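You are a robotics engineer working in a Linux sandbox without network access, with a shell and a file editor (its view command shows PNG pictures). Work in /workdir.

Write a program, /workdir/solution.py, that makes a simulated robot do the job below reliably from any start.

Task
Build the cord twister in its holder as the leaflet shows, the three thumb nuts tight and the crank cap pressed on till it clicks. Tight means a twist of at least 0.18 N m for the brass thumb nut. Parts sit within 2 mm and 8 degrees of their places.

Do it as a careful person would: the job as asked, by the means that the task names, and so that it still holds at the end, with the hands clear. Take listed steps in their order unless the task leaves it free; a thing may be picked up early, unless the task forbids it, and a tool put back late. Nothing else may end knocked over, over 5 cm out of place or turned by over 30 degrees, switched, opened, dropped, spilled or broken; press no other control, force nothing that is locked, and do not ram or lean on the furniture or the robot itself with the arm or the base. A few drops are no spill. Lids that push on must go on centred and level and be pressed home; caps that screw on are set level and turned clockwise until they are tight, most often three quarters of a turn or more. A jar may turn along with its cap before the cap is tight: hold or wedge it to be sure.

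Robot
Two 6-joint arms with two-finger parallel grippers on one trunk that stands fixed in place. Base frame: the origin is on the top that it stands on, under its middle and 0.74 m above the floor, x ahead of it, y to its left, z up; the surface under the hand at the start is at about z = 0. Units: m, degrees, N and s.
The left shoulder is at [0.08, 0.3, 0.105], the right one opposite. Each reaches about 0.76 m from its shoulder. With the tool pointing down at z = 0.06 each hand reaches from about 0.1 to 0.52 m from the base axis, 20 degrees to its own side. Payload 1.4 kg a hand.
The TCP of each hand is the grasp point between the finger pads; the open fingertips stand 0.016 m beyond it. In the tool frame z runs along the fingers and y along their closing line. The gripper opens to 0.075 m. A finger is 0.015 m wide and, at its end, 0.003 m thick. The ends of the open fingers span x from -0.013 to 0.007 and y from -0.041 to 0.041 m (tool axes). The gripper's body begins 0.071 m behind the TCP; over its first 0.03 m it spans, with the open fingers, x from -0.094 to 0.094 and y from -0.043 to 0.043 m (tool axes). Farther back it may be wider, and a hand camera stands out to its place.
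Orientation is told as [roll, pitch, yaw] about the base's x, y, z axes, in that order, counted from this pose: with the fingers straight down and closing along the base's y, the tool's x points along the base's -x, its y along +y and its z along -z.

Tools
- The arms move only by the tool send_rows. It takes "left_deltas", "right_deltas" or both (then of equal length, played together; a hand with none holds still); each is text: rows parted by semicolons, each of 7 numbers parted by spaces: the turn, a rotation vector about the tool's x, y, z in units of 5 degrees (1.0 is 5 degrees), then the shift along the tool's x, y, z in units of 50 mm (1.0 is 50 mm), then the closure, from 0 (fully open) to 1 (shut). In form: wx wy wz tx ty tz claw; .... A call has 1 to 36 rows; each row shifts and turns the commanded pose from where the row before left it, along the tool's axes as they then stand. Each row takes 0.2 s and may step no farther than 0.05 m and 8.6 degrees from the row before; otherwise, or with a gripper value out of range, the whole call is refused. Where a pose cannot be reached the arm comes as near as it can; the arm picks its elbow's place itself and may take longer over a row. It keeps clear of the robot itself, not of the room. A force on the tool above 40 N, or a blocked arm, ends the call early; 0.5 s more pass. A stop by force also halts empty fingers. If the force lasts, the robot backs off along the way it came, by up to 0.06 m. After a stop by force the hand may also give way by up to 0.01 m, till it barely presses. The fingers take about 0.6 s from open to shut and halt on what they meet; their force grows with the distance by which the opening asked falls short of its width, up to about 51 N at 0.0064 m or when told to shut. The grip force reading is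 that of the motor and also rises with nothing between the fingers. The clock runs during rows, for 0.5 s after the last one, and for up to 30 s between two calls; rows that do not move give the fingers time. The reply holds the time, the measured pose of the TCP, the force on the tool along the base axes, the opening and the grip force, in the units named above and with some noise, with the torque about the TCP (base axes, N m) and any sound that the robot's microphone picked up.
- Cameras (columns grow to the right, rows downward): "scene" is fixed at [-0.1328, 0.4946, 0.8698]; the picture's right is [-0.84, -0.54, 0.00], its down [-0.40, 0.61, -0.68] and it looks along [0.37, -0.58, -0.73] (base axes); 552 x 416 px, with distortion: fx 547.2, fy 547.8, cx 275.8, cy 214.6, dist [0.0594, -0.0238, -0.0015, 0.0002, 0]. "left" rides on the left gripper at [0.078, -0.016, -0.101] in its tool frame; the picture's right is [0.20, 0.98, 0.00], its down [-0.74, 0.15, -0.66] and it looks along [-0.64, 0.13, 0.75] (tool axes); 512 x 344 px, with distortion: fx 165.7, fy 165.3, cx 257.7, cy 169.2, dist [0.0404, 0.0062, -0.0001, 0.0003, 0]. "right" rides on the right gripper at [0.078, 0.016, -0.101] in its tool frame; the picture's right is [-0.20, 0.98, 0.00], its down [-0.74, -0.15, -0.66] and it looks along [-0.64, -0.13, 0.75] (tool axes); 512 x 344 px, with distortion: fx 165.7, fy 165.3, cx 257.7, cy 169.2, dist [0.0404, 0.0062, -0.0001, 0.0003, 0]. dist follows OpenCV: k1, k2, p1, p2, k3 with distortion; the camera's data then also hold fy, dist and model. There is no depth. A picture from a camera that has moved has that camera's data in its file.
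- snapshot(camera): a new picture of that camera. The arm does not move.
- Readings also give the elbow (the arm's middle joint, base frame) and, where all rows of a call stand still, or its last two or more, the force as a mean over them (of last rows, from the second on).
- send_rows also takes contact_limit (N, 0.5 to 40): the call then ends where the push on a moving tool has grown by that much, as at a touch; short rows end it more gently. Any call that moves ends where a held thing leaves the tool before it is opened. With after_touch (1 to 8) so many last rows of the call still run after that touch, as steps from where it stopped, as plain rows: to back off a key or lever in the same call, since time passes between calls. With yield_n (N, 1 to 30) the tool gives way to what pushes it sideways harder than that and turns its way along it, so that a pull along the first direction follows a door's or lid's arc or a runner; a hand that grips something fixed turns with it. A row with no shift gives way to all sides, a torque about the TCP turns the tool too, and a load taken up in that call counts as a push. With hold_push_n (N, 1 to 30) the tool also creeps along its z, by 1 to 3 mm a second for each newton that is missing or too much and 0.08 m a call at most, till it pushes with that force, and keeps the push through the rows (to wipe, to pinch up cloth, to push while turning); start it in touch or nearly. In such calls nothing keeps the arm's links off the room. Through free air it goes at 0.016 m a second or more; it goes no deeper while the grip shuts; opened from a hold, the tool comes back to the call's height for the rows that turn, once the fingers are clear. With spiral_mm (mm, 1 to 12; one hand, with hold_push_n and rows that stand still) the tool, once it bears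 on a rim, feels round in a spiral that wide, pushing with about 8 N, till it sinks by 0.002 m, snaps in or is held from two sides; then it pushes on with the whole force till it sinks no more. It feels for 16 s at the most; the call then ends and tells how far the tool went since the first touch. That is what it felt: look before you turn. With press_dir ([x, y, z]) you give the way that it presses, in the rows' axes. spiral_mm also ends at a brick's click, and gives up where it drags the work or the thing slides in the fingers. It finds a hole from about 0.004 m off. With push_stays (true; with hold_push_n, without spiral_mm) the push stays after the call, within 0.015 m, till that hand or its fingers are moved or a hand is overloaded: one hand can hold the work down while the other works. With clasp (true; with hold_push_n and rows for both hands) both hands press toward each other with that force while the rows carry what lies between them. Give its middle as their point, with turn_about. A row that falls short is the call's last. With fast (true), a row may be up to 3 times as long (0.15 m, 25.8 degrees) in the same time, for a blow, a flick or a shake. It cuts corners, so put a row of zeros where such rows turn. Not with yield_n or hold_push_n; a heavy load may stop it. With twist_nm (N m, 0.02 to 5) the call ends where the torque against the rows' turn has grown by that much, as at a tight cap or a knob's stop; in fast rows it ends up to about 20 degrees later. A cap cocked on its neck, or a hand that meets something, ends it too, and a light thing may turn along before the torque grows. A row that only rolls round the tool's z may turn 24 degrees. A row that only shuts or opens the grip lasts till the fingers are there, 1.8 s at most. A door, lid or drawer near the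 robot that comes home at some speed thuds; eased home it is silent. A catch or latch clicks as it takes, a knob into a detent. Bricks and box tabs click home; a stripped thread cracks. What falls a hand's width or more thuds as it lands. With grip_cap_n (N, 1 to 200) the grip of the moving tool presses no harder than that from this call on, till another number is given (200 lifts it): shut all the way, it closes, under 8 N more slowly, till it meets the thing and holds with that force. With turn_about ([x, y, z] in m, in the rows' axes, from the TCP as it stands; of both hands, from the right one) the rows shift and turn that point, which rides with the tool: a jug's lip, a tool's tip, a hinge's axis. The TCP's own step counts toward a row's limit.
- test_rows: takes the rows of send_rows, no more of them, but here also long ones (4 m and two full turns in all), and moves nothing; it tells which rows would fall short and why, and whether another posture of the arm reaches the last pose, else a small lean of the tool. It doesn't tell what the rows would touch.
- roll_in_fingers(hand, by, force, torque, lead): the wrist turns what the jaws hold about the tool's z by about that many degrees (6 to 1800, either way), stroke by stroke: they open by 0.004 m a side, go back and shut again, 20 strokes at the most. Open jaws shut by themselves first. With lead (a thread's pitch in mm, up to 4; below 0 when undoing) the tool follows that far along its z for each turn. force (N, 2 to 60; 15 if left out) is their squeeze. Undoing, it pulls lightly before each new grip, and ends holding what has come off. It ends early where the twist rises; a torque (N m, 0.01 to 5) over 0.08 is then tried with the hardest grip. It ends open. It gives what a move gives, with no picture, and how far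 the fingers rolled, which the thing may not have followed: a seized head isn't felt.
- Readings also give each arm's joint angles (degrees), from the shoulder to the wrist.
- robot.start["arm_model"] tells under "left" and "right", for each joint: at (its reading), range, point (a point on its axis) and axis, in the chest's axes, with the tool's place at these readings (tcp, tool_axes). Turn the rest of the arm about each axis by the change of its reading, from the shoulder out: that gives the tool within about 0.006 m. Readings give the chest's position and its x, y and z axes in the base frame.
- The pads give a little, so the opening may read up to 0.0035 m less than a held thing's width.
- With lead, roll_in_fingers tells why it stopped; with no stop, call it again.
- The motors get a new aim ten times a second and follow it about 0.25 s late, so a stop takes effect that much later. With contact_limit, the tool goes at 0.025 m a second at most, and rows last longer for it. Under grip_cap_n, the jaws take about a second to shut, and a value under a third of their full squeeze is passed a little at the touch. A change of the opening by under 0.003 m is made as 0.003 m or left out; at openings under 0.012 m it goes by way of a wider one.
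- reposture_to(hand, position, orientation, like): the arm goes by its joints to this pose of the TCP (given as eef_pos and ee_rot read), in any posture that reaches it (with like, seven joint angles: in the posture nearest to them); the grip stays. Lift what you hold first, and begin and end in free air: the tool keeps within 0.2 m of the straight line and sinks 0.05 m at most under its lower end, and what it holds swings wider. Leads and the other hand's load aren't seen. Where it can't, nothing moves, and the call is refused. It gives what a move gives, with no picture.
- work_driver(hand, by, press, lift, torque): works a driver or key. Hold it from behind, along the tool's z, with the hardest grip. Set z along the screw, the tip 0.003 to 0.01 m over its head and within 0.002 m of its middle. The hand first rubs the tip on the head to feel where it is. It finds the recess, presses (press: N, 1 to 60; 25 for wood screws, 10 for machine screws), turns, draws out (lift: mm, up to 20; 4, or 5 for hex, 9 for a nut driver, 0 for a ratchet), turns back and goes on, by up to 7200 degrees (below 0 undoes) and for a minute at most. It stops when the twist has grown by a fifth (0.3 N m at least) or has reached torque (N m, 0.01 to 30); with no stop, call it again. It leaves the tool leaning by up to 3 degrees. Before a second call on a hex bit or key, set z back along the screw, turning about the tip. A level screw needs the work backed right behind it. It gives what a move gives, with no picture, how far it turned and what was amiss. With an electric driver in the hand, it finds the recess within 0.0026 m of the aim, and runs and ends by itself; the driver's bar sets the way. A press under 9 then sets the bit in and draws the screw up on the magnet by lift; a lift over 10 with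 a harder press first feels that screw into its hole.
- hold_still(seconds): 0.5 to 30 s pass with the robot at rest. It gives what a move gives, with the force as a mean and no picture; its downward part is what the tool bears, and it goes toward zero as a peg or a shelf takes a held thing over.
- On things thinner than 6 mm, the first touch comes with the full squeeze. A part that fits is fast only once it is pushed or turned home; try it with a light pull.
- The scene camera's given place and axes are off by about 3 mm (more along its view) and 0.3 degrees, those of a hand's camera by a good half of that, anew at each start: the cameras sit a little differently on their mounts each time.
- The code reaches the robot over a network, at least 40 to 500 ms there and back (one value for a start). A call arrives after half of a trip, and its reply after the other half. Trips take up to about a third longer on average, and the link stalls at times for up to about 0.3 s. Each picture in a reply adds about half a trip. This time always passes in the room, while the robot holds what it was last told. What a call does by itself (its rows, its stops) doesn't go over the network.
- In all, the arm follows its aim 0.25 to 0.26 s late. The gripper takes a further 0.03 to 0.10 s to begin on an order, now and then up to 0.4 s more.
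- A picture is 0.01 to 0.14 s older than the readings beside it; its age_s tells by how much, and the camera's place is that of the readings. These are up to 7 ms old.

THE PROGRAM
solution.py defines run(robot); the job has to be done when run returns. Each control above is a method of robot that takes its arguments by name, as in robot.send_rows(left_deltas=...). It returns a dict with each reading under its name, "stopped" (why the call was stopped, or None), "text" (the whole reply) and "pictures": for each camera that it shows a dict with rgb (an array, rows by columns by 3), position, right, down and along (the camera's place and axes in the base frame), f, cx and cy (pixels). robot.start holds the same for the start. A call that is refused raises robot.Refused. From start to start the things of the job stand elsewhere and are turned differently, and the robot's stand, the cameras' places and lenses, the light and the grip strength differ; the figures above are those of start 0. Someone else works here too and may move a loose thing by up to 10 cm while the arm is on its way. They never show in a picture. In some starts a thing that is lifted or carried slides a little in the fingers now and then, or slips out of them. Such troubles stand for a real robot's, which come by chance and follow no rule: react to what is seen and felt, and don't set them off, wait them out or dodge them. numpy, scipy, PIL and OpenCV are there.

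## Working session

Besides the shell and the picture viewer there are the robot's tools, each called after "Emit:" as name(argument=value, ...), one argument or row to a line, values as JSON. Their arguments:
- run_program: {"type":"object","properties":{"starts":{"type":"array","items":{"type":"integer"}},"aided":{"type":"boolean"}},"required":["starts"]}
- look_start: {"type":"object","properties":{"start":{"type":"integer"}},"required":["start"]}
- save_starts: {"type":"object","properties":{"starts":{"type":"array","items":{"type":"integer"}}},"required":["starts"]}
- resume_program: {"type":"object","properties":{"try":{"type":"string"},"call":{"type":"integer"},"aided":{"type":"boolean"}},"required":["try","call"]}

Start 0 reads:
t: 0.0
left_eef_pos: [0.3984, 0.2972, 0.1093]
left_ee_rot: [-0.2, 1.2, 0.1]
left_ft_force: [0.1, -0.1, 0.0]
left_ft_torque: [0.0, -0.02, 0.0]
left_opening: 0.0749
left_finger_force: 0.0
left_joint angles: [0.3, 25.9, 0.0, 76.5, 78.8, 89.8, 0.4]
left_elbow: [0.195, 0.2989, 0.3431]
right_eef_pos: [0.3971, -0.2964, 0.1188]
right_ee_rot: [0.2, 2.2, -0.2]
right_ft_force: [0.5, 0.1, 0.0]
right_ft_torque: [0.02, 0.0, 0.0]
right_opening: 0.0749
right_finger_force: 0.1
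right_joint angles: [0.4, 26.6, 0.0, 73.4, 82.1, 89.7, 0.6]
right_elbow: [0.198, -0.2989, 0.341]
chest position: [-0.0001, 0.0001, 0.1049]
chest axes: [[1.0, 0.0, 0.0], [0.0, 1.0, 0.0], [0.0, 0.0, 1.0]]
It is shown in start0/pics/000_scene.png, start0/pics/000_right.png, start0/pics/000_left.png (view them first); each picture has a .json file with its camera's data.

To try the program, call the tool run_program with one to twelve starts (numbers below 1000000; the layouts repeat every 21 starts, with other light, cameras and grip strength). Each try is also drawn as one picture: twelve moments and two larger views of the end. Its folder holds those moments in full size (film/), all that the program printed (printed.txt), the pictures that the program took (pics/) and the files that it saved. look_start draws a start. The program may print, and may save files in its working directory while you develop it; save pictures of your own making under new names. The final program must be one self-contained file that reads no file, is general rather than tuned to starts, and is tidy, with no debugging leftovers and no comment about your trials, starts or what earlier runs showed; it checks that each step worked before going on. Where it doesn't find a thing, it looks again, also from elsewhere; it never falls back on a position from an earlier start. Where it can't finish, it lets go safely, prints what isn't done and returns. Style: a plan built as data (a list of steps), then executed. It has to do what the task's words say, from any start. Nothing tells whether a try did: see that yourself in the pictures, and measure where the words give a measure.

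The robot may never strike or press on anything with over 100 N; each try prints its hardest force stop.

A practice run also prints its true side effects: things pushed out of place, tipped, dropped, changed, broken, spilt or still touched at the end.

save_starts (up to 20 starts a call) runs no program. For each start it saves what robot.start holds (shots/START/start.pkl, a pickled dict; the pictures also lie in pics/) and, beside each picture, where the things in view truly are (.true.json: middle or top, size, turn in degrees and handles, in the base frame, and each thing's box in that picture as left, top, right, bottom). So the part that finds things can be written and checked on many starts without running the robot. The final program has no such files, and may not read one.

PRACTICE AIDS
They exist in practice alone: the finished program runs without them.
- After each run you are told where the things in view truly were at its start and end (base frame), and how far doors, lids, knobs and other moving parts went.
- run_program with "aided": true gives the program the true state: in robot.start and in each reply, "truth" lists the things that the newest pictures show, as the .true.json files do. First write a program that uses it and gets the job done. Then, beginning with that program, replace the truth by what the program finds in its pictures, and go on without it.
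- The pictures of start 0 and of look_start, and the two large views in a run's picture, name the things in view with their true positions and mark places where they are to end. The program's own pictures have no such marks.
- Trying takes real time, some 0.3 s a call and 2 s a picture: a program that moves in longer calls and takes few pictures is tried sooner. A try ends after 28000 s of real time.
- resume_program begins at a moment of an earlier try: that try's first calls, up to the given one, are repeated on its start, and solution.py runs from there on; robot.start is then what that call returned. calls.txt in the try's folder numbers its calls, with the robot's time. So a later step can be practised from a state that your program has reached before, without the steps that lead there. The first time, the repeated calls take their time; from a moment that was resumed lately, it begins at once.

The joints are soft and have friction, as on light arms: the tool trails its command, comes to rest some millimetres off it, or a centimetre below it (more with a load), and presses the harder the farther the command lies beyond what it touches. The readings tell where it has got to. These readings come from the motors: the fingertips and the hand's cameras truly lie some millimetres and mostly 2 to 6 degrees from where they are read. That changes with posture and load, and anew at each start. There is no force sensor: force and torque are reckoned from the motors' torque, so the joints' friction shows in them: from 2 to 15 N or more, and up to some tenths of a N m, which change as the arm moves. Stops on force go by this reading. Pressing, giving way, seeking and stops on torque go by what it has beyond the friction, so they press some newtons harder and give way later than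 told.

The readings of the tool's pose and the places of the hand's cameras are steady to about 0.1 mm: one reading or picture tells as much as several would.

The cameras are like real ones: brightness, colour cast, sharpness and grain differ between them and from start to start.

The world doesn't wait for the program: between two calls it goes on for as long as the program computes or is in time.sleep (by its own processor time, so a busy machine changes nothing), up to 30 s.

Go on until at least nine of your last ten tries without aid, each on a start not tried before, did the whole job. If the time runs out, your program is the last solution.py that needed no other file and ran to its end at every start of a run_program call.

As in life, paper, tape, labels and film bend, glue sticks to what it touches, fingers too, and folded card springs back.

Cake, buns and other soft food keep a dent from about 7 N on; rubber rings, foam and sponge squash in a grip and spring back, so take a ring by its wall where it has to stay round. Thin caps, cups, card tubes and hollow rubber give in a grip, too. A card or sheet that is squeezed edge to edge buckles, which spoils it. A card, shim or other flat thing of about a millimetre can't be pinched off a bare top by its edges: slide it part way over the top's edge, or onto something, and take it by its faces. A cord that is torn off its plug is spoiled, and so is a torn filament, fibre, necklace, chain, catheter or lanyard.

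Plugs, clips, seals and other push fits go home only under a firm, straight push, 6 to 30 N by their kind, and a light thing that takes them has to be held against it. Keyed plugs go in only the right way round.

```bash
cd /workdir && ls -laR . | head -50 && cat start0/pics/*.json; nproc; free -g; python3 -V; pip list 2>/dev/null
```

```text
.:
total 16
drwxr-xr-x  4 agent agent 4096 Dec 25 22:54 .
drwxr-xr-x 22 root  root  4096 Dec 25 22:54 ..
drwxr-xr-x  2 agent agent 4096 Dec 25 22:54 pics
drwxr-xr-x  3 agent agent 4096 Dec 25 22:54 start0

./pics:
total 8
drwxr-xr-x 2 agent agent 4096 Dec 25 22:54 .
drwxr-xr-x 4 agent agent 4096 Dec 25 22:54 ..

./start0:
total 12
drwxr-xr-x 3 agent agent 4096 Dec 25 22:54 .
drwxr-xr-x 4 agent agent 4096 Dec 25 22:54 ..
drwxr-xr-x 2 agent agent 4096 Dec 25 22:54 pics

./start0/pics:
total 856
drwxr-xr-x 2 agent agent   4096 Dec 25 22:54 .
drwxr-xr-x 3 agent agent   4096 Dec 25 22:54 ..
-rw-r--r-- 1 agent agent    277 Jan  1  1970 000_left.json
-rw-r--r-- 1 agent agent 221352 Jan  1  1970 000_left.png
-rw-r--r-- 1 agent agent    277 Jan  1  1970 000_right.json
-rw-r--r-- 1 agent agent 254846 Jan  1  1970 000_right.png
-rw-r--r-- 1 agent agent    279 Jan  1  1970 000_scene.json
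-rw-r--r-- 1 agent agent 371354 Jan  1  1970 000_scene.png
{"position": [0.3228, 0.2803, 0.2121], "right": [-0.2061, 0.9785, -0.0001], "down": [0.7506, 0.1583, 0.6415], "along": [0.6277, 0.1322, -0.7671], "f": 165.7, "cx": 257.7, "cy": 169.2, "fy": 165.3, "dist": [0.0404, 0.0062, -0.0001, 0.0003, 0], "model": "radial", "age_s": 0.034}{"position": [0.3235, -0.2798, 0.2234], "right": [0.2046, 0.9788, -0.0038], "down": [0.762, -0.1568, 0.6283], "along": [0.6144, -0.1314, -0.778], "f": 165.7, "cx": 257.7, "cy": 169.2, "fy": 165.3, "dist": [0.0404, 0.0062, -0.0001, 0.0003, 0], "model": "radial", "age_s": 0.041}{"position": [-0.1328, 0.4946, 0.8698], "right": [-0.8404, -0.5419, 0.0], "down": [-0.3951, 0.6127, -0.6844], "along": [0.3709, -0.5752, -0.7291], "f": 547.2, "cx": 275.8, "cy": 214.6, "fy": 547.8, "dist": [0.0594, -0.0238, -0.0015, 0.0002, 0], "model": "radial", "age_s": 0.037}2
               total        used        free      shared  buff/cache   available
Mem:               3           0           3           0           0           3
Swap:              0           0           0
Python 3.13.15
```

View /workdir/start0/pics/000_scene.png

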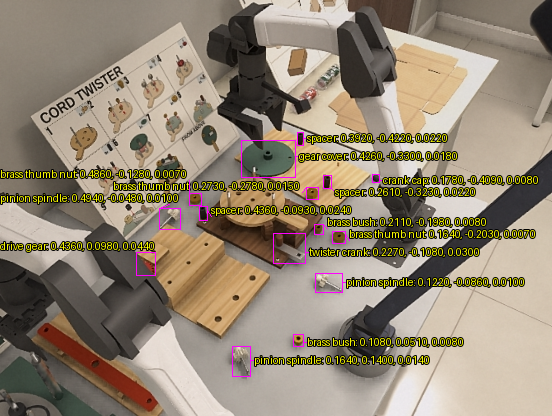

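View /workdir/start0/pics/000_right.png

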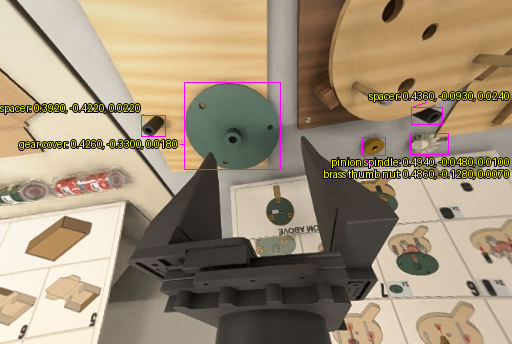

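View /workdir/start0/pics/000_left.png

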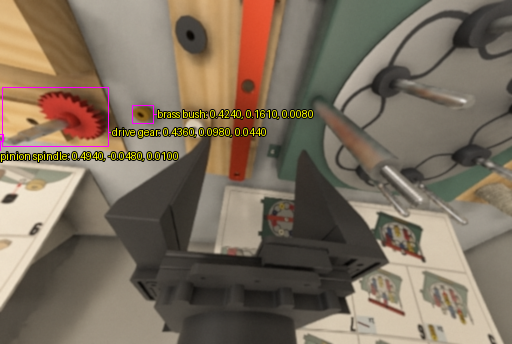

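Emit:
save_starts(
  starts=[0,1,2,3,4,5,6,7,8,9,10,11,12,13,14,15,16,17,18,19],
)

```text
shots/0: start.pkl, pics/000_scene.true.json, pics/000_right.true.json, pics/000_left.true.json
shots/1: start.pkl, pics/000_scene.true.json, pics/000_right.true.json, pics/000_left.true.json
shots/2: start.pkl, pics/000_scene.true.json, pics/000_right.true.json, pics/000_left.true.json
shots/3: start.pkl, pics/000_scene.true.json, pics/000_right.true.json, pics/000_left.true.json
shots/4: start.pkl, pics/000_scene.true.json, pics/000_right.true.json, pics/000_left.true.json
shots/5: start.pkl, pics/000_scene.true.json, pics/000_right.true.json, pics/000_left.true.json
shots/6: start.pkl, pics/000_scene.true.json, pics/000_right.true.json, pics/000_left.true.json
shots/7: start.pkl, pics/000_scene.true.json, pics/000_right.true.json, pics/000_left.true.json
shots/8: start.pkl, pics/000_scene.true.json, pics/000_right.true.json, pics/000_left.true.json
shots/9: start.pkl, pics/000_scene.true.json, pics/000_right.true.json, pics/000_left.true.json
shots/10: start.pkl, pics/000_scene.true.json, pics/000_right.true.json, pics/000_left.true.json
shots/11: start.pkl, pics/000_scene.true.json, pics/000_right.true.json, pics/000_left.true.json
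shots/12: start.pkl, pics/000_scene.true.json, pics/000_right.true.json, pics/000_left.true.json
shots/13: start.pkl, pics/000_scene.true.json, pics/000_right.true.json, pics/000_left.true.json
shots/14: start.pkl, pics/000_scene.true.json, pics/000_right.true.json, pics/000_left.true.json
shots/15: start.pkl, pics/000_scene.true.json, pics/000_right.true.json, pics/000_left.true.json
shots/16: start.pkl, pics/000_scene.true.json, pics/000_right.true.json, pics/000_left.true.json
shots/17: start.pkl, pics/000_scene.true.json, pics/000_right.true.json, pics/000_left.true.json
shots/18: start.pkl, pics/000_scene.true.json, pics/000_right.true.json, pics/000_left.true.json
shots/19: start.pkl, pics/000_scene.true.json, pics/000_right.true.json, pics/000_left.true.json
```

```bash
cd /workdir && ls -R shots | head -40; cat shots/0/pics/*scene*.true.json; python3 -c "
import numpy, scipy, cv2, PIL; print(numpy.__version__, scipy.__version__, cv2.__version__, PIL.__version__)"; python3 -c "import matplotlib"; python3 -c "import torch"; python3 -c "import sklearn"; which gcc g++ cc clang
```

```text
shots:
0
1
10
11
12
13
14
15
16
17
18
19
2
3
4
5
6
7
8
9

shots/0:
pics
start.pkl

shots/0/pics:
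000_left.json
000_left.png
000_left.true.json
000_right.json
000_right.png
000_right.true.json
000_scene.json
000_scene.png
000_scene.true.json

shots/1:
pics
start.pkl
{"time_s": 0.0, "things": [{"name": "brass bush", "centre": [0.424, 0.161, 0.008], "size": [0.017, 0.017, 0.016], "yaw": 171.0, "tilt": 0, "foot_top_z": [0.0, 0.017]}, {"name": "pinion spindle", "centre": [0.164, 0.14, 0.014], "size": [0.028, 0.028, 0.055], "yaw": 57.0, "tilt": 90, "foot_top_z": [0.0, 0.028], "box": [232, 346, 250, 376]}, {"name": "spacer", "centre": [0.436, -0.093, 0.024], "size": [0.014, 0.014, 0.028], "yaw": 124.0, "tilt": 0, "foot_top_z": [0.01, 0.038], "box": [199, 206, 207, 220]}, {"name": "brass bush", "centre": [0.108, 0.051, 0.008], "size": [0.017, 0.017, 0.016], "yaw": 85.0, "tilt": 0, "foot_top_z": [0.0, 0.017], "box": [293, 334, 303, 346]}, {"name": "pinion spindle", "centre": [0.494, -0.048, 0.01], "size": [0.028, 0.028, 0.055], "yaw": -10.0, "tilt": 73, "foot_top_z": [-0.011, 0.032], "box": [159, 208, 180, 229]}, {"name": "spacer", "centre": [0.261, -0.323, 0.022], "size": [0.014, 0.014, 0.028], "yaw": 54.0, "tilt": 0, "foot_top_z": [0.008, 0.036], "box": [323, 175, 331, 188]}, {"name": "brass bush", "centre": [0.211, -0.198, 0.008], "size": [0.017, 0.017, 0.016], "yaw": -177.0, "tilt": 0, "foot_top_z": [0.0, 0.017], "box": [314, 224, 323, 234]}, {"name": "pinion spindle", "centre": [0.122, -0.086, 0.01], "size": [0.028, 0.028, 0.055], "yaw": 100.0, "tilt": 73, "foot_top_z": [-0.011, 0.032], "box": [315, 273, 342, 292]}, {"name": "spacer", "centre": [0.392, -0.422, 0.022], "size": [0.014, 0.014, 0.028], "yaw": -69.0, "tilt": 0, "foot_top_z": [0.008, 0.036], "box": [297, 132, 303, 145]}, {"name": "drive gear", "centre": [0.436, 0.098, 0.044], "size": [0.052, 0.052, 0.08], "yaw":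 -36.0, "tilt": 0, "foot_top_z": [0.004, 0.084], "box": [136, 252, 155, 275]}, {"name": "gear cover", "centre": [0.426, -0.33, 0.018], "size": [0.128, 0.128, 0.019], "yaw": -179.0, "tilt": 0, "foot_top_z": [0.008, 0.027], "box": [241, 140, 295, 177]}, {"name": "twister crank", "centre": [0.227, -0.108, 0.03], "size": [0.065, 0.018, 0.04], "yaw": 0.0, "tilt": 0, "foot_top_z": [0.01, 0.05], "box": [273, 233, 305, 263]}, {"name": "brass thumb nut", "centre": [0.273, -0.278, 0.015], "size": [0.026, 0.026, 0.014], "yaw": -143.0, "tilt": 0, "foot_top_z": [0.008, 0.022], "box": [306, 187, 318, 199]}, {"name": "brass thumb nut", "centre": [0.486, -0.128, 0.007], "size": [0.026, 0.026, 0.014], "yaw": 155.0, "tilt": 0, "foot_top_z": [0.0, 0.014], "box": [189, 193, 201, 205]}, {"name": "brass thumb nut", "centre": [0.164, -0.203, 0.007], "size": [0.026, 0.026, 0.014], "yaw": -43.0, "tilt": 0, "foot_top_z": [0.0, 0.014], "box": [332, 231, 345, 243]}, {"name": "crank cap", "centre": [0.178, -0.409, 0.008], "size": [0.016, 0.016, 0.014], "yaw": 78.0, "tilt": 89, "foot_top_z": [-0.004, 0.019], "box": [372, 174, 379, 182]}]}2.3.5 1.16.1 4.12.0 12.3.0Traceback (most recent call last):
  File "<string>", line 1, in <module>
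    import matplotlib
ModuleNotFoundError: No module named 'matplotlib'
Traceback (most recent call last):
  File "<string>", line 1, in <module>
    import torch
ModuleNotFoundError: No module named 'torch'
Traceback (most recent call last):
  File "<string>", line 1, in <module>
    import sklearn
ModuleNotFoundError: No module named 'sklearn'
which: no gcc in (/usr/local/sbin:/usr/local/bin:/usr/sbin:/usr/bin:/sbin:/bin)
which: no g++ in (/usr/local/sbin:/usr/local/bin:/usr/sbin:/usr/bin:/sbin:/bin)
which: no cc in (/usr/local/sbin:/usr/local/bin:/usr/sbin:/usr/bin:/sbin:/bin)
which: no clang in (/usr/local/sbin:/usr/local/bin:/usr/sbin:/usr/bin:/sbin:/bin)
```

```bash
cd /workdir && python3 -c "
import pickle
s=pickle.load(open('shots/0/start.pkl','rb'))
for k,v in s.items():
    if k=='pictures':
        for c,p in v.items(): print(c,{a:(b if a!='rgb' else b.shape) for a,b in p.items()})
    else: print(k,repr(v))
"
mkdir -p tmp; python3 -c "
import cv2,numpy as np
ims=[cv2.imread(f'shots/{i}/pics/000_scene.png') for i in range(20)]
print([i.shape for i in ims])
for k in range(0,20,4):
    a=[cv2.resize(i,None,fx=1.6,fy=1.6,interpolation=cv2.INTER_CUBIC) for i in ims[k:k+4]]
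    cv2.imwrite(f'tmp/m{k}.png',np.vstack([np.hstack(a[:2]),np.hstack(a[2:])]))
"
```

```text
stopped None
text 't: 0.0\nleft_eef_pos: [0.3984, 0.2972, 0.1093]\nleft_ee_rot: [-0.2, 1.2, 0.1]\nleft_ft_force: [0.1, -0.1, 0.0]\nleft_ft_torque: [0.0, -0.02, 0.0]\nleft_opening: 0.0749\nleft_finger_force: 0.0\nleft_joint angles: [0.3, 25.9, 0.0, 76.5, 78.8, 89.8, 0.4]\nleft_elbow: [0.195, 0.2989, 0.3431]\nright_eef_pos: [0.3971, -0.2964, 0.1188]\nright_ee_rot: [0.2, 2.2, -0.2]\nright_ft_force: [0.5, 0.1, 0.0]\nright_ft_torque: [0.02, 0.0, 0.0]\nright_opening: 0.0749\nright_finger_force: 0.1\nright_joint angles: [0.4, 26.6, 0.0, 73.4, 82.1, 89.7, 0.6]\nright_elbow: [0.198, -0.2989, 0.341]\nchest position: [-0.0001, 0.0001, 0.1049]\nchest axes: [[1.0, 0.0, 0.0], [0.0, 1.0, 0.0], [0.0, 0.0, 1.0]]'
t 0.0
left_eef_pos [0.3984, 0.2972, 0.1093]
left_ee_rot [-0.2, 1.2, 0.1]
left_ft_force [0.1, -0.1, 0.0]
left_ft_torque [0.0, -0.02, 0.0]
left_opening 0.0749
left_finger_force 0.0
left_joint angles [0.3, 25.9, 0.0, 76.5, 78.8, 89.8, 0.4]
left_elbow [0.195, 0.2989, 0.3431]
right_eef_pos [0.3971, -0.2964, 0.1188]
right_ee_rot [0.2, 2.2, -0.2]
right_ft_force [0.5, 0.1, 0.0]
right_ft_torque [0.02, 0.0, 0.0]
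right_opening 0.0749
right_finger_force 0.1
right_joint angles [0.4, 26.6, 0.0, 73.4, 82.1, 89.7, 0.6]
right_elbow [0.198, -0.2989, 0.341]
chest position [-0.0001, 0.0001, 0.1049]
chest axes [[1.0, 0.0, 0.0], [0.0, 1.0, 0.0], [0.0, 0.0, 1.0]]
scene {'position': array([-0.1328,  0.4946,  0.8698]), 'right': array([-0.8404, -0.5419,  0.    ]), 'down': array([-0.3951,  0.6127, -0.6844]), 'along': array([ 0.3709, -0.5752, -0.7291]), 'f': 547.2, 'cx': 275.8, 'cy': 214.6, 'fy': 547.8, 'dist': array([ 0.0594, -0.0238, -0.0015,  0.0002,  0.    ]), 'model': 'radial', 'age_s': 0.037, 'rgb': (416, 552, 3)}
right {'position': array([ 0.3235, -0.2798,  0.2234]), 'right': array([ 0.2046,  0.9788, -0.0038]), 'down': array([ 0.762 , -0.1568,  0.6283]), 'along': array([ 0.6144, -0.1314, -0.778 ]), 'f': 165.7, 'cx': 257.7, 'cy': 169.2, 'fy': 165.3, 'dist': array([ 0.0404,  0.0062, -0.0001,  0.0003,  0.    ]), 'model': 'radial', 'age_s': 0.041, 'rgb': (344, 512, 3)}
left {'position': array([0.3228, 0.2803, 0.2121]), 'right': array([-2.061e-01,  9.785e-01, -1.000e-04]), 'down': array([0.7506, 0.1583, 0.6415]), 'along': array([ 0.6277,  0.1322, -0.7671]), 'f': 165.7, 'cx': 257.7, 'cy': 169.2, 'fy': 165.3, 'dist': array([ 0.0404,  0.0062, -0.0001,  0.0003,  0.    ]), 'model': 'radial', 'age_s': 0.034, 'rgb': (344, 512, 3)}
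arm_model {'left': {'at': [0.31, 25.87, 0.0, 76.49, 78.83, 89.76, 0.4], 'range': [[-148.0, 173.0], [-88.0, 118.0], [0.0, 0.0], [2.0, 175.0], [-88.0, 88.0], [2.0, 178.0], [-118.0, 118.0]], 'point': [[0.06, 0.3, -0.0409], [0.08, 0.2999, 0.0], [0.08, 0.2999, 0.0], [0.1952, 0.2993, 0.2376], [0.4474, 0.2979, 0.2437], [0.4853, 0.2977, 0.1689], [0.4451, 0.2978, 0.1345]], 'axis': [[0.0, 0.0, -1.0], [0.0053, 1.0, 0.0], [0.0, 0.0, 0.0], [0.0053, 1.0, 0.0], [0.0053, 1.0, 0.0], [0.9998, -0.0053, -0.0207], [0.0208, 0.0041, 0.9998]], 'slides': [False, False, False, False, False, False, False], 'tcp': [0.3984, 0.2972, 0.0044], 'tool_axes': [[-0.9998, -0.0017, 0.0208], [-0.0018, 1.0, -0.004], [-0.0208, -0.0041, -0.9998]]}, 'right': {'at': [0.4, 26.65, 0.0, 73.42, 82.14, 89.73, 0.59], 'range': [[-148.0, 173.0], [-88.0, 118.0], [0.0, 0.0], [2.0, 175.0], [-88.0, 88.0], [2.0, 178.0], [-118.0, 118.0]], 'point': [[0.06, -0.3, -0.0409], [0.08, -0.2998, 0.0], [0.08, -0.2998, 0.0], [0.1984, -0.299, 0.236], [0.4501, -0.2973, 0.2522], [0.4867, -0.297, 0.1768], [0.4459, -0.2972, 0.143]], 'axis': [[0.0, 0.0, 1.0], [-0.007, 1.0, 0.0], [0.0, 0.0, 0.0], [-0.007, 1.0, 0.0], [-0.007, 1.0, 0.0], [-0.9992, -0.0069, 0.0384], [-0.0385, 0.0044, -0.9993]], 'slides': [False, False, False, False, False, False, False], 'tcp': [0.3969, -0.2964, 0.0138], 'tool_axes': [[-0.9993, 0.0033, 0.0385], [0.0034, 1.0, 0.0042], [-0.0385, 0.0044, -0.9993]]}}
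[(416, 552, 3), (416, 552, 3), (416, 552, 3), (416, 552, 3), (416, 552, 3), (416, 552, 3), (416, 552, 3), (416, 552, 3), (416, 552, 3), (416, 552, 3), (416, 552, 3), (416, 552, 3), (416, 552, 3), (416, 552, 3), (416, 552, 3), (416, 552, 3), (416, 552, 3), (416, 552, 3), (416, 552, 3), (416, 552, 3)]
```

View /workdir/tmp/m0.png

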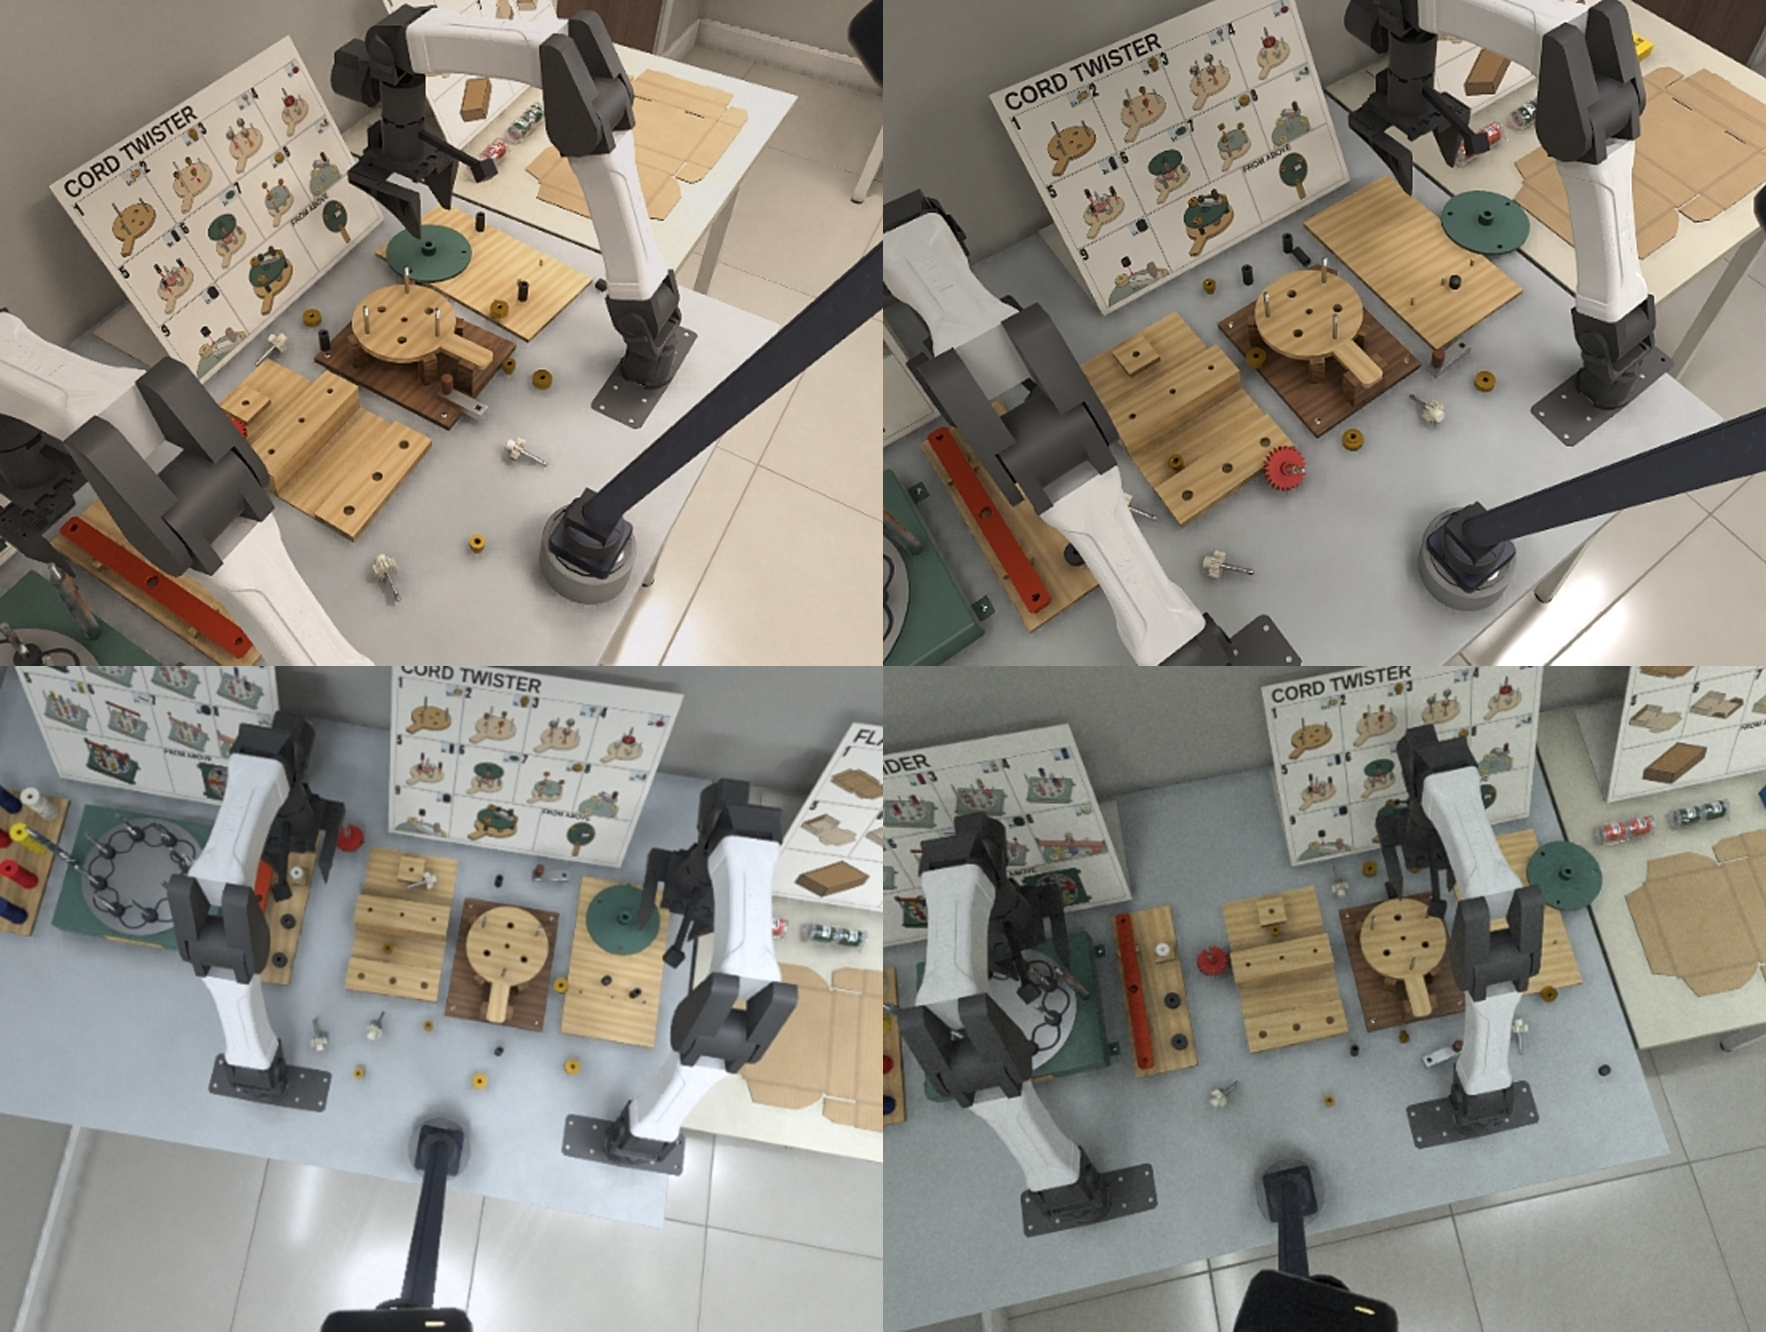

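View /workdir/tmp/m4.png

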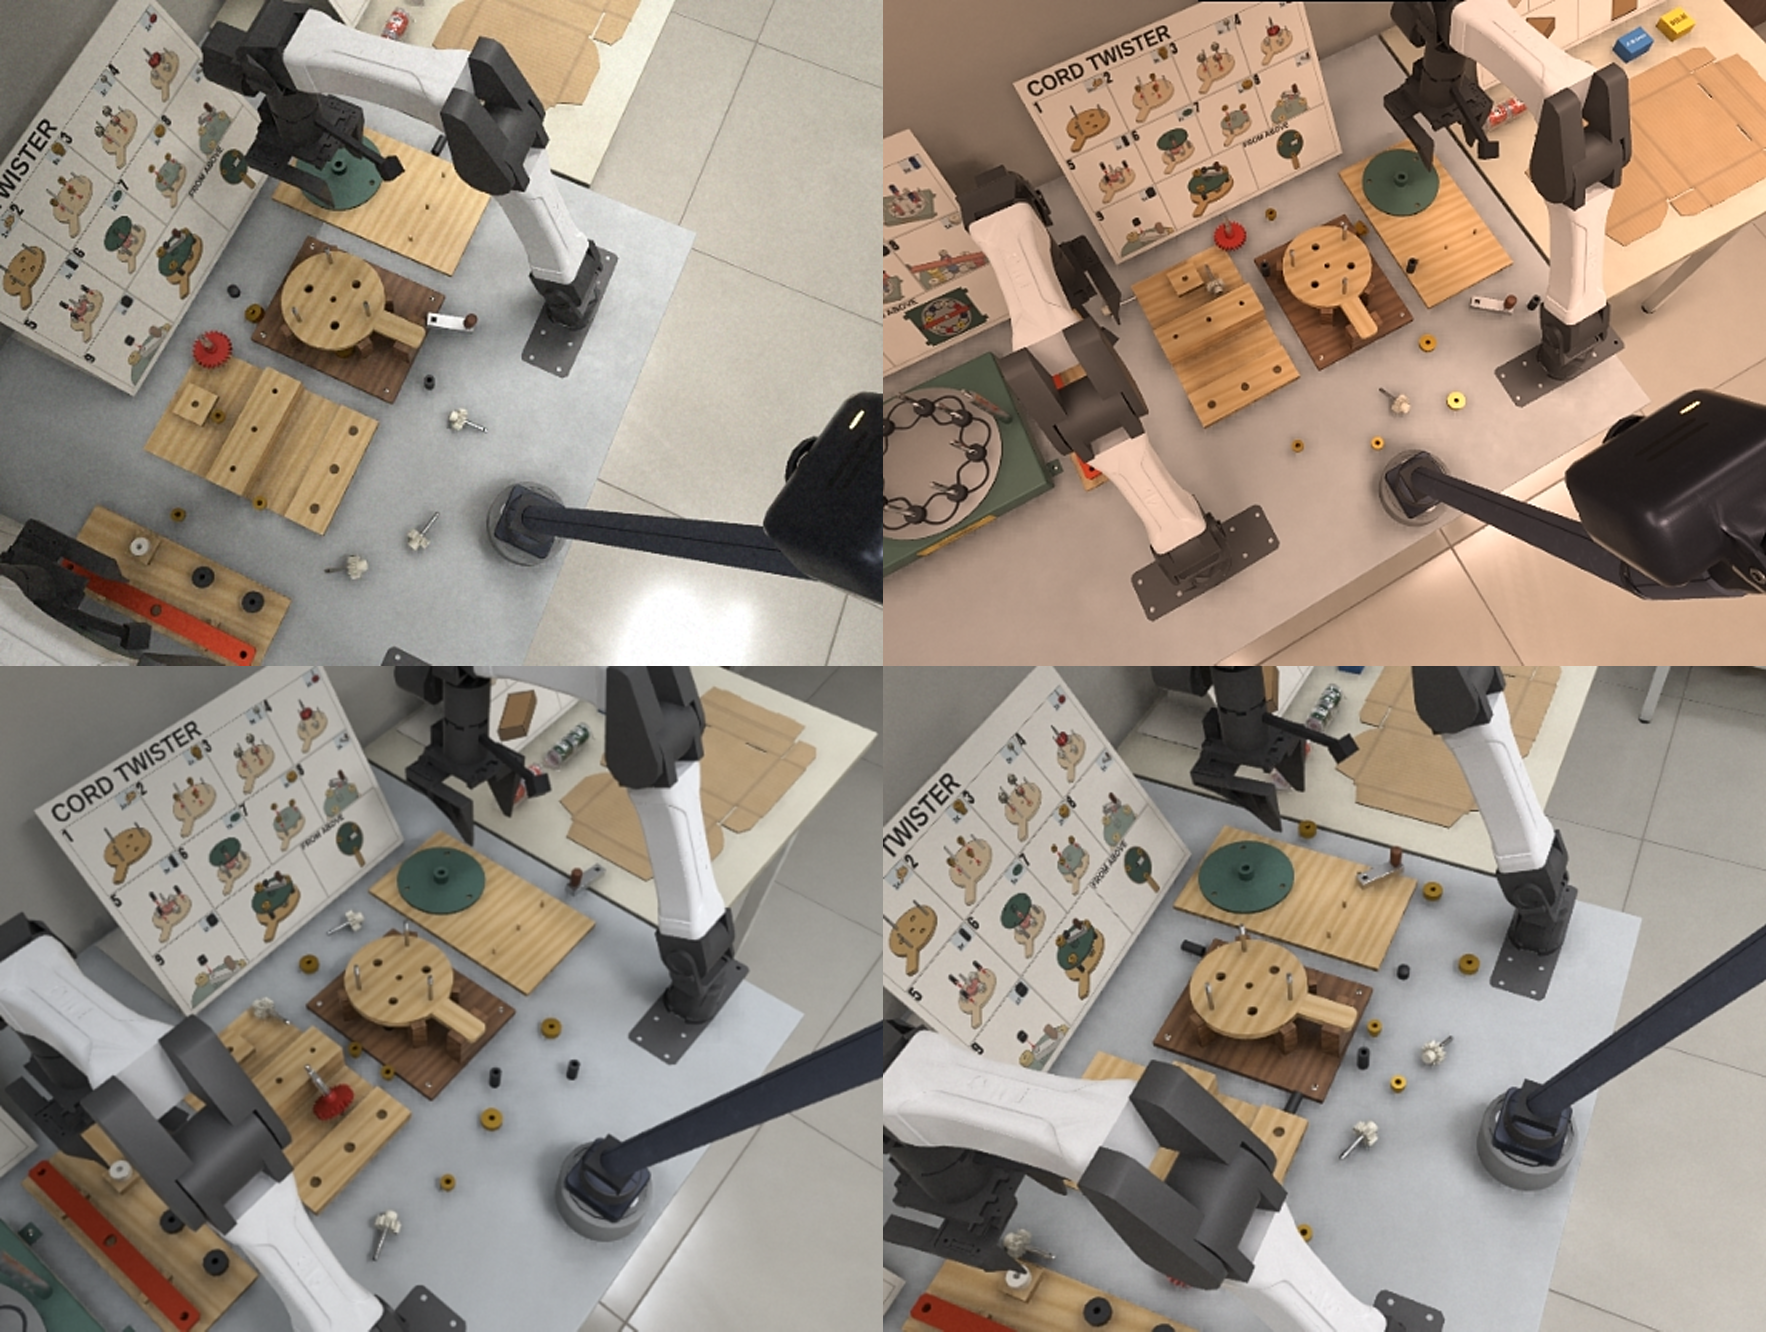

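```bash
cd /workdir && cat > tmp/lst.py <<'E'
import json,sys,pickle,numpy as np
for i in range(20):
    s=pickle.load(open(f'shots/{i}/start.pkl','rb'))
    p=s['pictures']['scene']
    print(i,'cam',p['position'],p['along'],p['f'],p['dist'],'L',s['left_eef_pos'],s['left_ee_rot'],'R',s['right_eef_pos'],s['right_ee_rot'], s['pictures']['left']['f'],s['pictures']['right']['f'])
E
python3 tmp/lst.py
cat > tmp/lst2.py <<'E'
import json,sys,pickle,numpy as np,collections
D=collections.defaultdict(list)
for i in range(20):
    t=json.load(open(f'shots/{i}/pics/000_scene.true.json'))
    for th in t['things']:
        D[th['name']].append((i,th['centre'],th['tilt'],th['yaw'],th['size'],[k for k in th if k not in('name','centre','size','yaw','tilt','foot_top_z','box')]))
for n,l in D.items():
    print(n,l[0][4],len(l),set(str(x[5]) for x in l))
    print('   ',' '.join(f"{i}:({c[0]*1000:.0f},{c[1]*1000:.0f},{c[2]*1000:.0f})t{t}" for i,c,t,y,_,_ in l))
E
python3 tmp/lst2.py
```

```text
0 cam [-0.1328  0.4946  0.8698] [ 0.3709 -0.5752 -0.7291] 547.2 [ 0.0594 -0.0238 -0.0015  0.0002  0.    ] L [0.3984, 0.2972, 0.1093] [-0.2, 1.2, 0.1] R [0.3971, -0.2964, 0.1188] [0.2, 2.2, -0.2] 165.7 165.7
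1 cam [-0.1636  0.3274  0.8953] [ 0.4562 -0.3584 -0.8145] 521.7 [ 0.0594 -0.0238 -0.0015  0.0002  0.    ] L [0.3978, 0.2959, 0.1084] [-0.4, 1.3, -0.1] R [0.3971, -0.2971, 0.1182] [0.2, 2.1, -0.1] 165.7 165.7
2 cam [0.0333 0.0081 1.1061] [ 0.1817  0.0306 -0.9829] 404.4 [ 0.0594 -0.0238 -0.0015  0.0002  0.    ] L [0.3969, 0.2969, 0.1065] [-0.2, 1.5, 0.1] R [0.3974, -0.2962, 0.1179] [0.4, 2.1, 0.2] 165.7 165.7
3 cam [-0.0553 -0.0424  1.1792] [ 0.2654 -0.0592 -0.9623] 467.9 [ 0.0594 -0.0238 -0.0015  0.0002  0.    ] L [0.3984, 0.2968, 0.1084] [-0.3, 1.4, 0.0] R [0.3974, -0.2967, 0.1182] [0.2, 2.1, 0.0] 165.7 165.7
4 cam [0.0606 0.1323 1.0919] [ 0.1234 -0.2663 -0.956 ] 519.5 [ 0.0594 -0.0238 -0.0015  0.0002  0.    ] L [0.3976, 0.2975, 0.11] [-0.2, 1.3, 0.1] R [0.397, -0.2967, 0.1187] [0.3, 2.1, 0.0] 165.7 165.7
5 cam [-0.0816  0.1949  1.0391] [ 0.3107 -0.178  -0.9337] 446.5 [ 0.0594 -0.0238 -0.0015  0.0002  0.    ] L [0.3985, 0.2963, 0.1095] [-0.3, 1.1, -0.1] R [0.3973, -0.2968, 0.1178] [0.2, 2.2, -0.1] 165.7 165.7
6 cam [-0.0897  0.3856  0.8973] [ 0.3627 -0.4356 -0.8238] 517.3 [ 0.0594 -0.0238 -0.0015  0.0002  0.    ] L [0.3966, 0.2971, 0.1097] [-0.1, 1.5, 0.1] R [0.3976, -0.2965, 0.1176] [0.3, 2.1, 0.0] 165.7 165.7
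7 cam [0.0424 0.4875 0.8985] [ 0.2083 -0.5329 -0.8201] 562.4 [ 0.0594 -0.0238 -0.0015  0.0002  0.    ] L [0.397, 0.296, 0.1093] [-0.4, 1.3, -0.1] R [0.3979, -0.2966, 0.1176] [0.2, 1.9, 0.0] 165.7 165.7
8 cam [-0.1132 -0.0918  1.0382] [ 0.4142  0.1459 -0.8984] 563.1 [ 0.0594 -0.0238 -0.0015  0.0002  0.    ] L [0.3961, 0.2967, 0.1097] [-0.3, 1.6, 0.0] R [0.3976, -0.2968, 0.1175] [0.2, 2.0, -0.2] 165.7 165.7
9 cam [-0.1868  0.822   1.0809] [ 0.2804 -0.6641 -0.6931] 563.1 [ 0.0594 -0.0238 -0.0015  0.0002  0.    ] L [0.3982, 0.2965, 0.1102] [-0.3, 1.2, 0.1] R [0.396, -0.2965, 0.1196] [0.3, 2.4, 0.0] 165.7 165.7
10 cam [-0.3127  0.4254  0.7488] [ 0.6032 -0.4869 -0.6317] 515.8 [ 0.0594 -0.0238 -0.0015  0.0002  0.    ] L [0.3963, 0.2971, 0.109] [-0.2, 1.6, 0.1] R [0.398, -0.2965, 0.1175] [0.2, 1.9, 0.0] 165.7 165.7
11 cam [-0.1552  0.4463  0.8176] [ 0.4484 -0.4953 -0.744 ] 439.9 [ 0.0594 -0.0238 -0.0015  0.0002  0.    ] L [0.3979, 0.2966, 0.1038] [-0.3, 1.2, 0.0] R [0.3977, -0.2967, 0.1177] [0.3, 2.1, 0.1] 165.7 165.7
12 cam [-0.3498  0.4505  0.7103] [ 0.6278 -0.5348 -0.5656] 527.6 [ 0.0594 -0.0238 -0.0015  0.0002  0.    ] L [0.3975, 0.2963, 0.1096] [-0.3, 1.3, -0.1] R [0.3977, -0.2964, 0.1176] [0.4, 2.1, 0.1] 165.7 165.7
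13 cam [-0.1883  0.4247  0.8571] [ 0.3803 -0.5374 -0.7527] 527.3 [ 0.0594 -0.0238 -0.0015  0.0002  0.    ] L [0.3959, 0.2964, 0.1101] [-0.2, 1.6, 0.0] R [0.3971, -0.2968, 0.1183] [0.2, 2.1, 0.0] 165.7 165.7
14 cam [ 0.1071 -0.0864  1.0965] [ 0.1379  0.1319 -0.9816] 411.7 [ 0.0594 -0.0238 -0.0015  0.0002  0.    ] L [0.3977, 0.2964, 0.1103] [-0.3, 1.2, 0.0] R [0.3977, -0.2968, 0.1181] [0.1, 2.0, -0.5] 165.7 165.7
15 cam [-0.3392  0.5096  0.7284] [ 0.6034 -0.578  -0.5494] 554.0 [ 0.0594 -0.0238 -0.0015  0.0002  0.    ] L [0.3964, 0.2972, 0.1095] [-0.2, 1.6, 0.0] R [0.3966, -0.2965, 0.1184] [0.3, 2.2, 0.2] 165.7 165.7
16 cam [-0.0012  0.4051  0.9456] [ 0.2063 -0.4978 -0.8424] 519.4 [ 0.0594 -0.0238 -0.0015  0.0002  0.    ] L [0.3973, 0.2995, 0.1085] [-0.1, 1.1, -0.1] R [0.3983, -0.2966, 0.1214] [0.2, 1.0, 0.0] 165.7 165.7
17 cam [-0.2323 -0.4892  0.8688] [ 0.4672  0.5012 -0.7284] 560.2 [ 0.0594 -0.0238 -0.0015  0.0002  0.    ] L [0.3972, 0.2961, 0.1098] [-0.3, 1.3, -0.1] R [0.3971, -0.2968, 0.1187] [0.2, 2.2, -0.3] 165.7 165.7
18 cam [0.0065 0.4857 0.8809] [ 0.236  -0.5577 -0.7958] 563.1 [ 0.0594 -0.0238 -0.0015  0.0002  0.    ] L [0.3972, 0.297, 0.1105] [-0.2, 1.4, 0.0] R [0.3973, -0.2968, 0.1188] [0.2, 2.0, -0.1] 165.7 165.7
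19 cam [-0.3877  0.5667  0.6752] [ 0.6196 -0.6005 -0.5055] 563.1 [ 0.0594 -0.0238 -0.0015  0.0002  0.    ] L [0.3939, 0.2963, 0.1104] [-0.2, 2.2, -0.1] R [0.3973, -0.2973, 0.1182] [0.2, 2.1, 0.6] 165.7 165.7
brass bush [0.017, 0.017, 0.016] 59 {'[]'}
    0:(424,161,8)t0 0:(108,51,8)t0 0:(211,-198,8)t0 1:(295,183,12)t0 1:(495,3,8)t0 1:(463,214,12)t0 2:(320,146,12)t0 2:(199,54,8)t0 2:(99,155,8)t0 3:(126,-86,8)t0 3:(421,-59,12)t0 3:(203,-225,8)t70 4:(318,118,12)t0 4:(421,42,12)t0 4:(405,174,8)t0 5:(136,114,8)t0 5:(495,-33,8)t0 5:(82,12,8)t0 6:(139,100,8)t0 6:(286,38,9)t8 6:(340,40,8)t0 7:(184,181,8)t0 7:(202,-83,8)t0 7:(151,-21,8)t0 8:(407,252,8)t0 8:(189,89,8)t0 8:(241,246,8)t0 9:(139,104,8)t0 9:(158,-61,8)t0 10:(170,19,8)t0 10:(157,178,8)t0 10:(317,69,12)t0 11:(187,89,8)t0 11:(177,-217,8)t0 11:(210,3,8)t0 12:(113,-102,8)t0 12:(124,73,8)t0 12:(315,-8,8)t0 13:(178,181,8)t0 13:(318,63,12)t0 13:(194,-2,8)t0 14:(216,278,8)t0 14:(530,207,8)t0 14:(160,71,8)t0 15:(141,-123,8)t0 15:(484,-157,8)t0 15:(289,142,8)t0 16:(182,169,8)t0 16:(148,-158,8)t0 16:(463,-74,8)t0 17:(199,-178,8)t0 17:(497,16,8)t0 17:(179,39,8)t0 18:(163,114,8)t0 18:(173,-106,8)t0 18:(142,-211,8)t0 19:(152,48,8)t0 19:(104,-46,8)t0 19:(537,136,8)t0
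pinion spindle [0.028, 0.028, 0.055] 60 {'[]'}
    0:(164,140,14)t90 0:(494,-48,10)t73 0:(122,-86,10)t73 1:(154,205,14)t90 1:(173,-100,10)t73 1:(276,251,10)t73 2:(448,110,18)t90 2:(152,237,14)t90 2:(187,140,10)t73 3:(487,-180,14)t90 3:(174,70,10)t73 3:(162,-404,10)t73 4:(114,60,14)t90 4:(185,144,10)t73 4:(120,-89,10)t73 5:(467,247,14)t90 5:(434,103,18)t90 5:(128,-44,10)t73 6:(153,192,14)t90 6:(455,70,18)t90 6:(491,-99,10)t73 7:(169,66,14)t90 7:(433,295,14)t90 7:(122,-85,10)t73 8:(155,151,14)t90 8:(331,163,35)t8 8:(492,273,14)t90 9:(417,194,18)t90 9:(150,-114,14)t90 9:(578,229,10)t73 10:(145,95,14)t90 10:(450,-60,14)t90 10:(381,116,35)t3 11:(129,168,14)t90 11:(511,98,12)t80 11:(497,-100,10)t73 12:(405,152,18)t90 12:(184,106,14)t90 12:(401,22,18)t90 13:(406,216,14)t90 13:(141,-203,10)t73 13:(455,47,18)t90 14:(217,132,16)t96 14:(112,-100,14)t90 14:(323,241,14)t90 15:(121,20,14)t90 15:(477,-24,18)t90 15:(109,-179,10)t73 16:(137,118,14)t90 16:(421,125,18)t90 16:(310,113,18)t90 17:(313,297,14)t90 17:(311,92,18)t90 17:(463,259,10)t73 18:(470,270,10)t74 18:(319,61,12)t80 18:(140,-40,10)t73 19:(165,-98,14)t90 19:(173,181,10)t73 19:(436,102,18)t90
spacer [0.014, 0.014, 0.028] 54 {'[]'}
    0:(436,-93,24)t0 0:(261,-323,22)t0 0:(392,-422,22)t0 1:(489,-125,14)t0 1:(477,-48,14)t0 1:(463,-130,7)t90 2:(476,-25,14)t0 2:(313,-284,22)t0 2:(176,-72,14)t0 3:(455,-265,7)t90 3:(196,-142,14)t0 4:(190,-116,14)t0 4:(330,-449,7)t90 5:(153,-314,14)t0 5:(405,24,24)t0 5:(298,-180,22)t0 6:(181,-41,14)t0 6:(115,-111,14)t0 7:(253,44,7)t90 7:(456,-116,7)t90 7:(199,-37,14)t0 8:(331,-150,14)t0 8:(476,-61,14)t0 8:(337,-208,22)t0 9:(110,-50,14)t0 9:(251,-235,22)t0 9:(161,-21,14)t0 10:(495,-165,14)t0 10:(164,-183,14)t0 10:(106,-161,14)t0 11:(158,43,14)t0 11:(232,-135,24)t0 12:(499,-139,14)t0 12:(214,-219,7)t90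 12:(155,-127,14)t0 13:(286,-205,11)t73 13:(302,-255,22)t0 13:(264,-75,24)t0 14:(325,-256,22)t0 14:(499,-55,14)t0 14:(455,-72,14)t0 15:(440,-261,14)t0 15:(145,-322,14)t0 15:(247,-349,22)t0 16:(505,-128,14)t0 16:(121,-195,14)t0 16:(194,-337,14)t0 17:(466,-15,14)t0 17:(380,-359,14)t0 17:(191,-34,14)t0 18:(197,-357,14)t0 18:(237,-261,22)t0 19:(233,-329,22)t0 19:(490,-216,14)t0
drive gear [0.052, 0.052, 0.08] 20 {'[]'}
    0:(436,98,44)t0 1:(198,88,34)t36 2:(506,250,40)t0 3:(389,51,40)t0 4:(470,-33,44)t0 5:(486,45,40)t0 6:(316,113,38)t36 7:(278,251,40)t0 8:(341,255,40)t0 9:(482,-5,40)t0 10:(464,100,44)t0 11:(559,238,40)t0 12:(468,137,44)t0 13:(473,-51,40)t0 14:(424,172,44)t0 15:(413,-45,40)t0 16:(206,75,40)t0 17:(103,18,40)t0 18:(522,243,40)t0 19:(452,-5,44)t0
gear cover [0.128, 0.128, 0.019] 20 {'[]'}
    0:(426,-330,18)t0 1:(350,-378,14)t4 2:(443,-250,18)t0 3:(416,-557,15)t5 4:(443,-350,18)t0 5:(443,-250,18)t0 6:(443,-250,18)t0 7:(443,-250,18)t0 8:(443,-250,18)t0 9:(381,-259,18)t0 10:(434,-348,18)t0 11:(443,-250,18)t0 12:(443,-300,18)t0 13:(443,-300,18)t0 14:(399,-350,16)t6 15:(438,-445,16)t6 16:(443,-350,18)t0 17:(443,-250,18)t0 18:(443,-250,18)t0 19:(443,-350,18)t0
twister crank [0.065, 0.018, 0.04] 20 {'[]'}
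    0:(227,-108,30)t0 1:(210,-174,20)t0 2:(504,-114,20)t0 3:(160,-278,20)t0 4:(198,-205,26)t11 5:(183,-258,20)t0 6:(286,-388,20)t0 7:(278,-316,28)t0 8:(302,-356,20)t0 9:(479,-118,20)t0 10:(274,-349,28)t0 11:(337,-219,28)t0 12:(393,-430,20)t0 13:(146,-68,20)t0 14:(214,1,28)t22 15:(270,-471,20)t0 16:(369,-467,20)t0 17:(152,-141,20)t0 18:(149,-288,20)t0 19:(109,-159,20)t0
brass thumb nut [0.026, 0.026, 0.014] 56 {'[]'}
    0:(273,-278,15)t0 0:(486,-128,7)t0 0:(164,-203,7)t0 1:(355,25,17)t0 1:(154,-184,7)t0 1:(194,-2,7)t180 2:(121,-48,7)t0 2:(172,-198,7)t0 2:(307,-161,9)t15 3:(490,-314,7)t0 3:(499,-239,7)t0 3:(221,-469,11)t45 4:(448,-104,9)t22 4:(314,-109,17)t0 5:(399,-147,12)t54 5:(80,-123,7)t0 5:(178,-136,7)t0 6:(481,-20,7)t0 6:(151,5,7)t0 6:(172,-146,7)t0 7:(401,-364,7)t0 7:(125,-217,7)t0 7:(204,-316,7)t0 8:(158,11,7)t0 8:(172,-173,7)t0 8:(446,-3,11)t49 9:(78,-124,7)t0 9:(102,-182,7)t0 9:(273,-185,12)t51 10:(433,-170,17)t0 10:(264,-113,17)t0 10:(245,-279,11)t43 11:(331,-9,17)t0 11:(128,-88,7)t0 11:(158,-288,7)t0 12:(358,-145,17)t0 12:(268,-337,15)t0 12:(182,-350,7)t0 13:(222,-371,12)t50 13:(411,-151,17)t0 13:(188,-271,7)t0 14:(213,-163,7)t0 14:(133,-170,7)t0 14:(481,-134,7)t0 15:(497,-235,7)t0 15:(321,-168,17)t0 16:(497,-170,7)t0 16:(196,-78,7)t180 16:(165,-118,7)t0 17:(289,-164,11)t46 17:(257,-115,17)t0 18:(494,-80,7)t0 18:(232,-160,9)t14 19:(352,-146,17)t0 19:(483,-141,7)t0 19:(191,-200,7)t0
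crank cap [0.016, 0.016, 0.014] 15 {'[]'}
    0:(178,-409,8)t89 1:(292,-262,15)t0 2:(329,-235,15)t0 3:(83,-519,7)t0 4:(492,-122,7)t0 7:(197,-178,7)t0 9:(363,-160,7)t180 10:(293,-472,7)t180 11:(302,-368,7)t0 12:(469,-21,7)t0 13:(496,-150,7)t0 14:(500,-12,7)t0 15:(182,-164,7)t0 17:(294,-67,17)t0 18:(394,-350,7)t0
twister paddle [0.136, 0.198, 0.056] 1 {'[]'}
    3:(317,-255,78)t0
die bridge [0.264, 0.024, 0.008] 4 {'[]'}
    4:(368,282,22)t0 15:(368,282,22)t0 16:(368,282,22)t0 19:(368,282,22)t0
braiding die [0.022, 0.022, 0.018] 8 {'[]'}
    4:(424,226,20)t0 5:(424,326,20)t0 6:(424,326,20)t0 8:(424,326,20)t0 9:(424,326,20)t0 11:(424,326,20)t0 17:(424,326,20)t0 18:(424,326,20)t0
black thumb nut [0.026, 0.026, 0.014] 2 {'[]'}
    6:(338,326,15)t0 18:(338,326,15)t0
bridge board [0.1, 0.28, 0.018] 1 {'[]'}
    19:(368,255,9)t0
```

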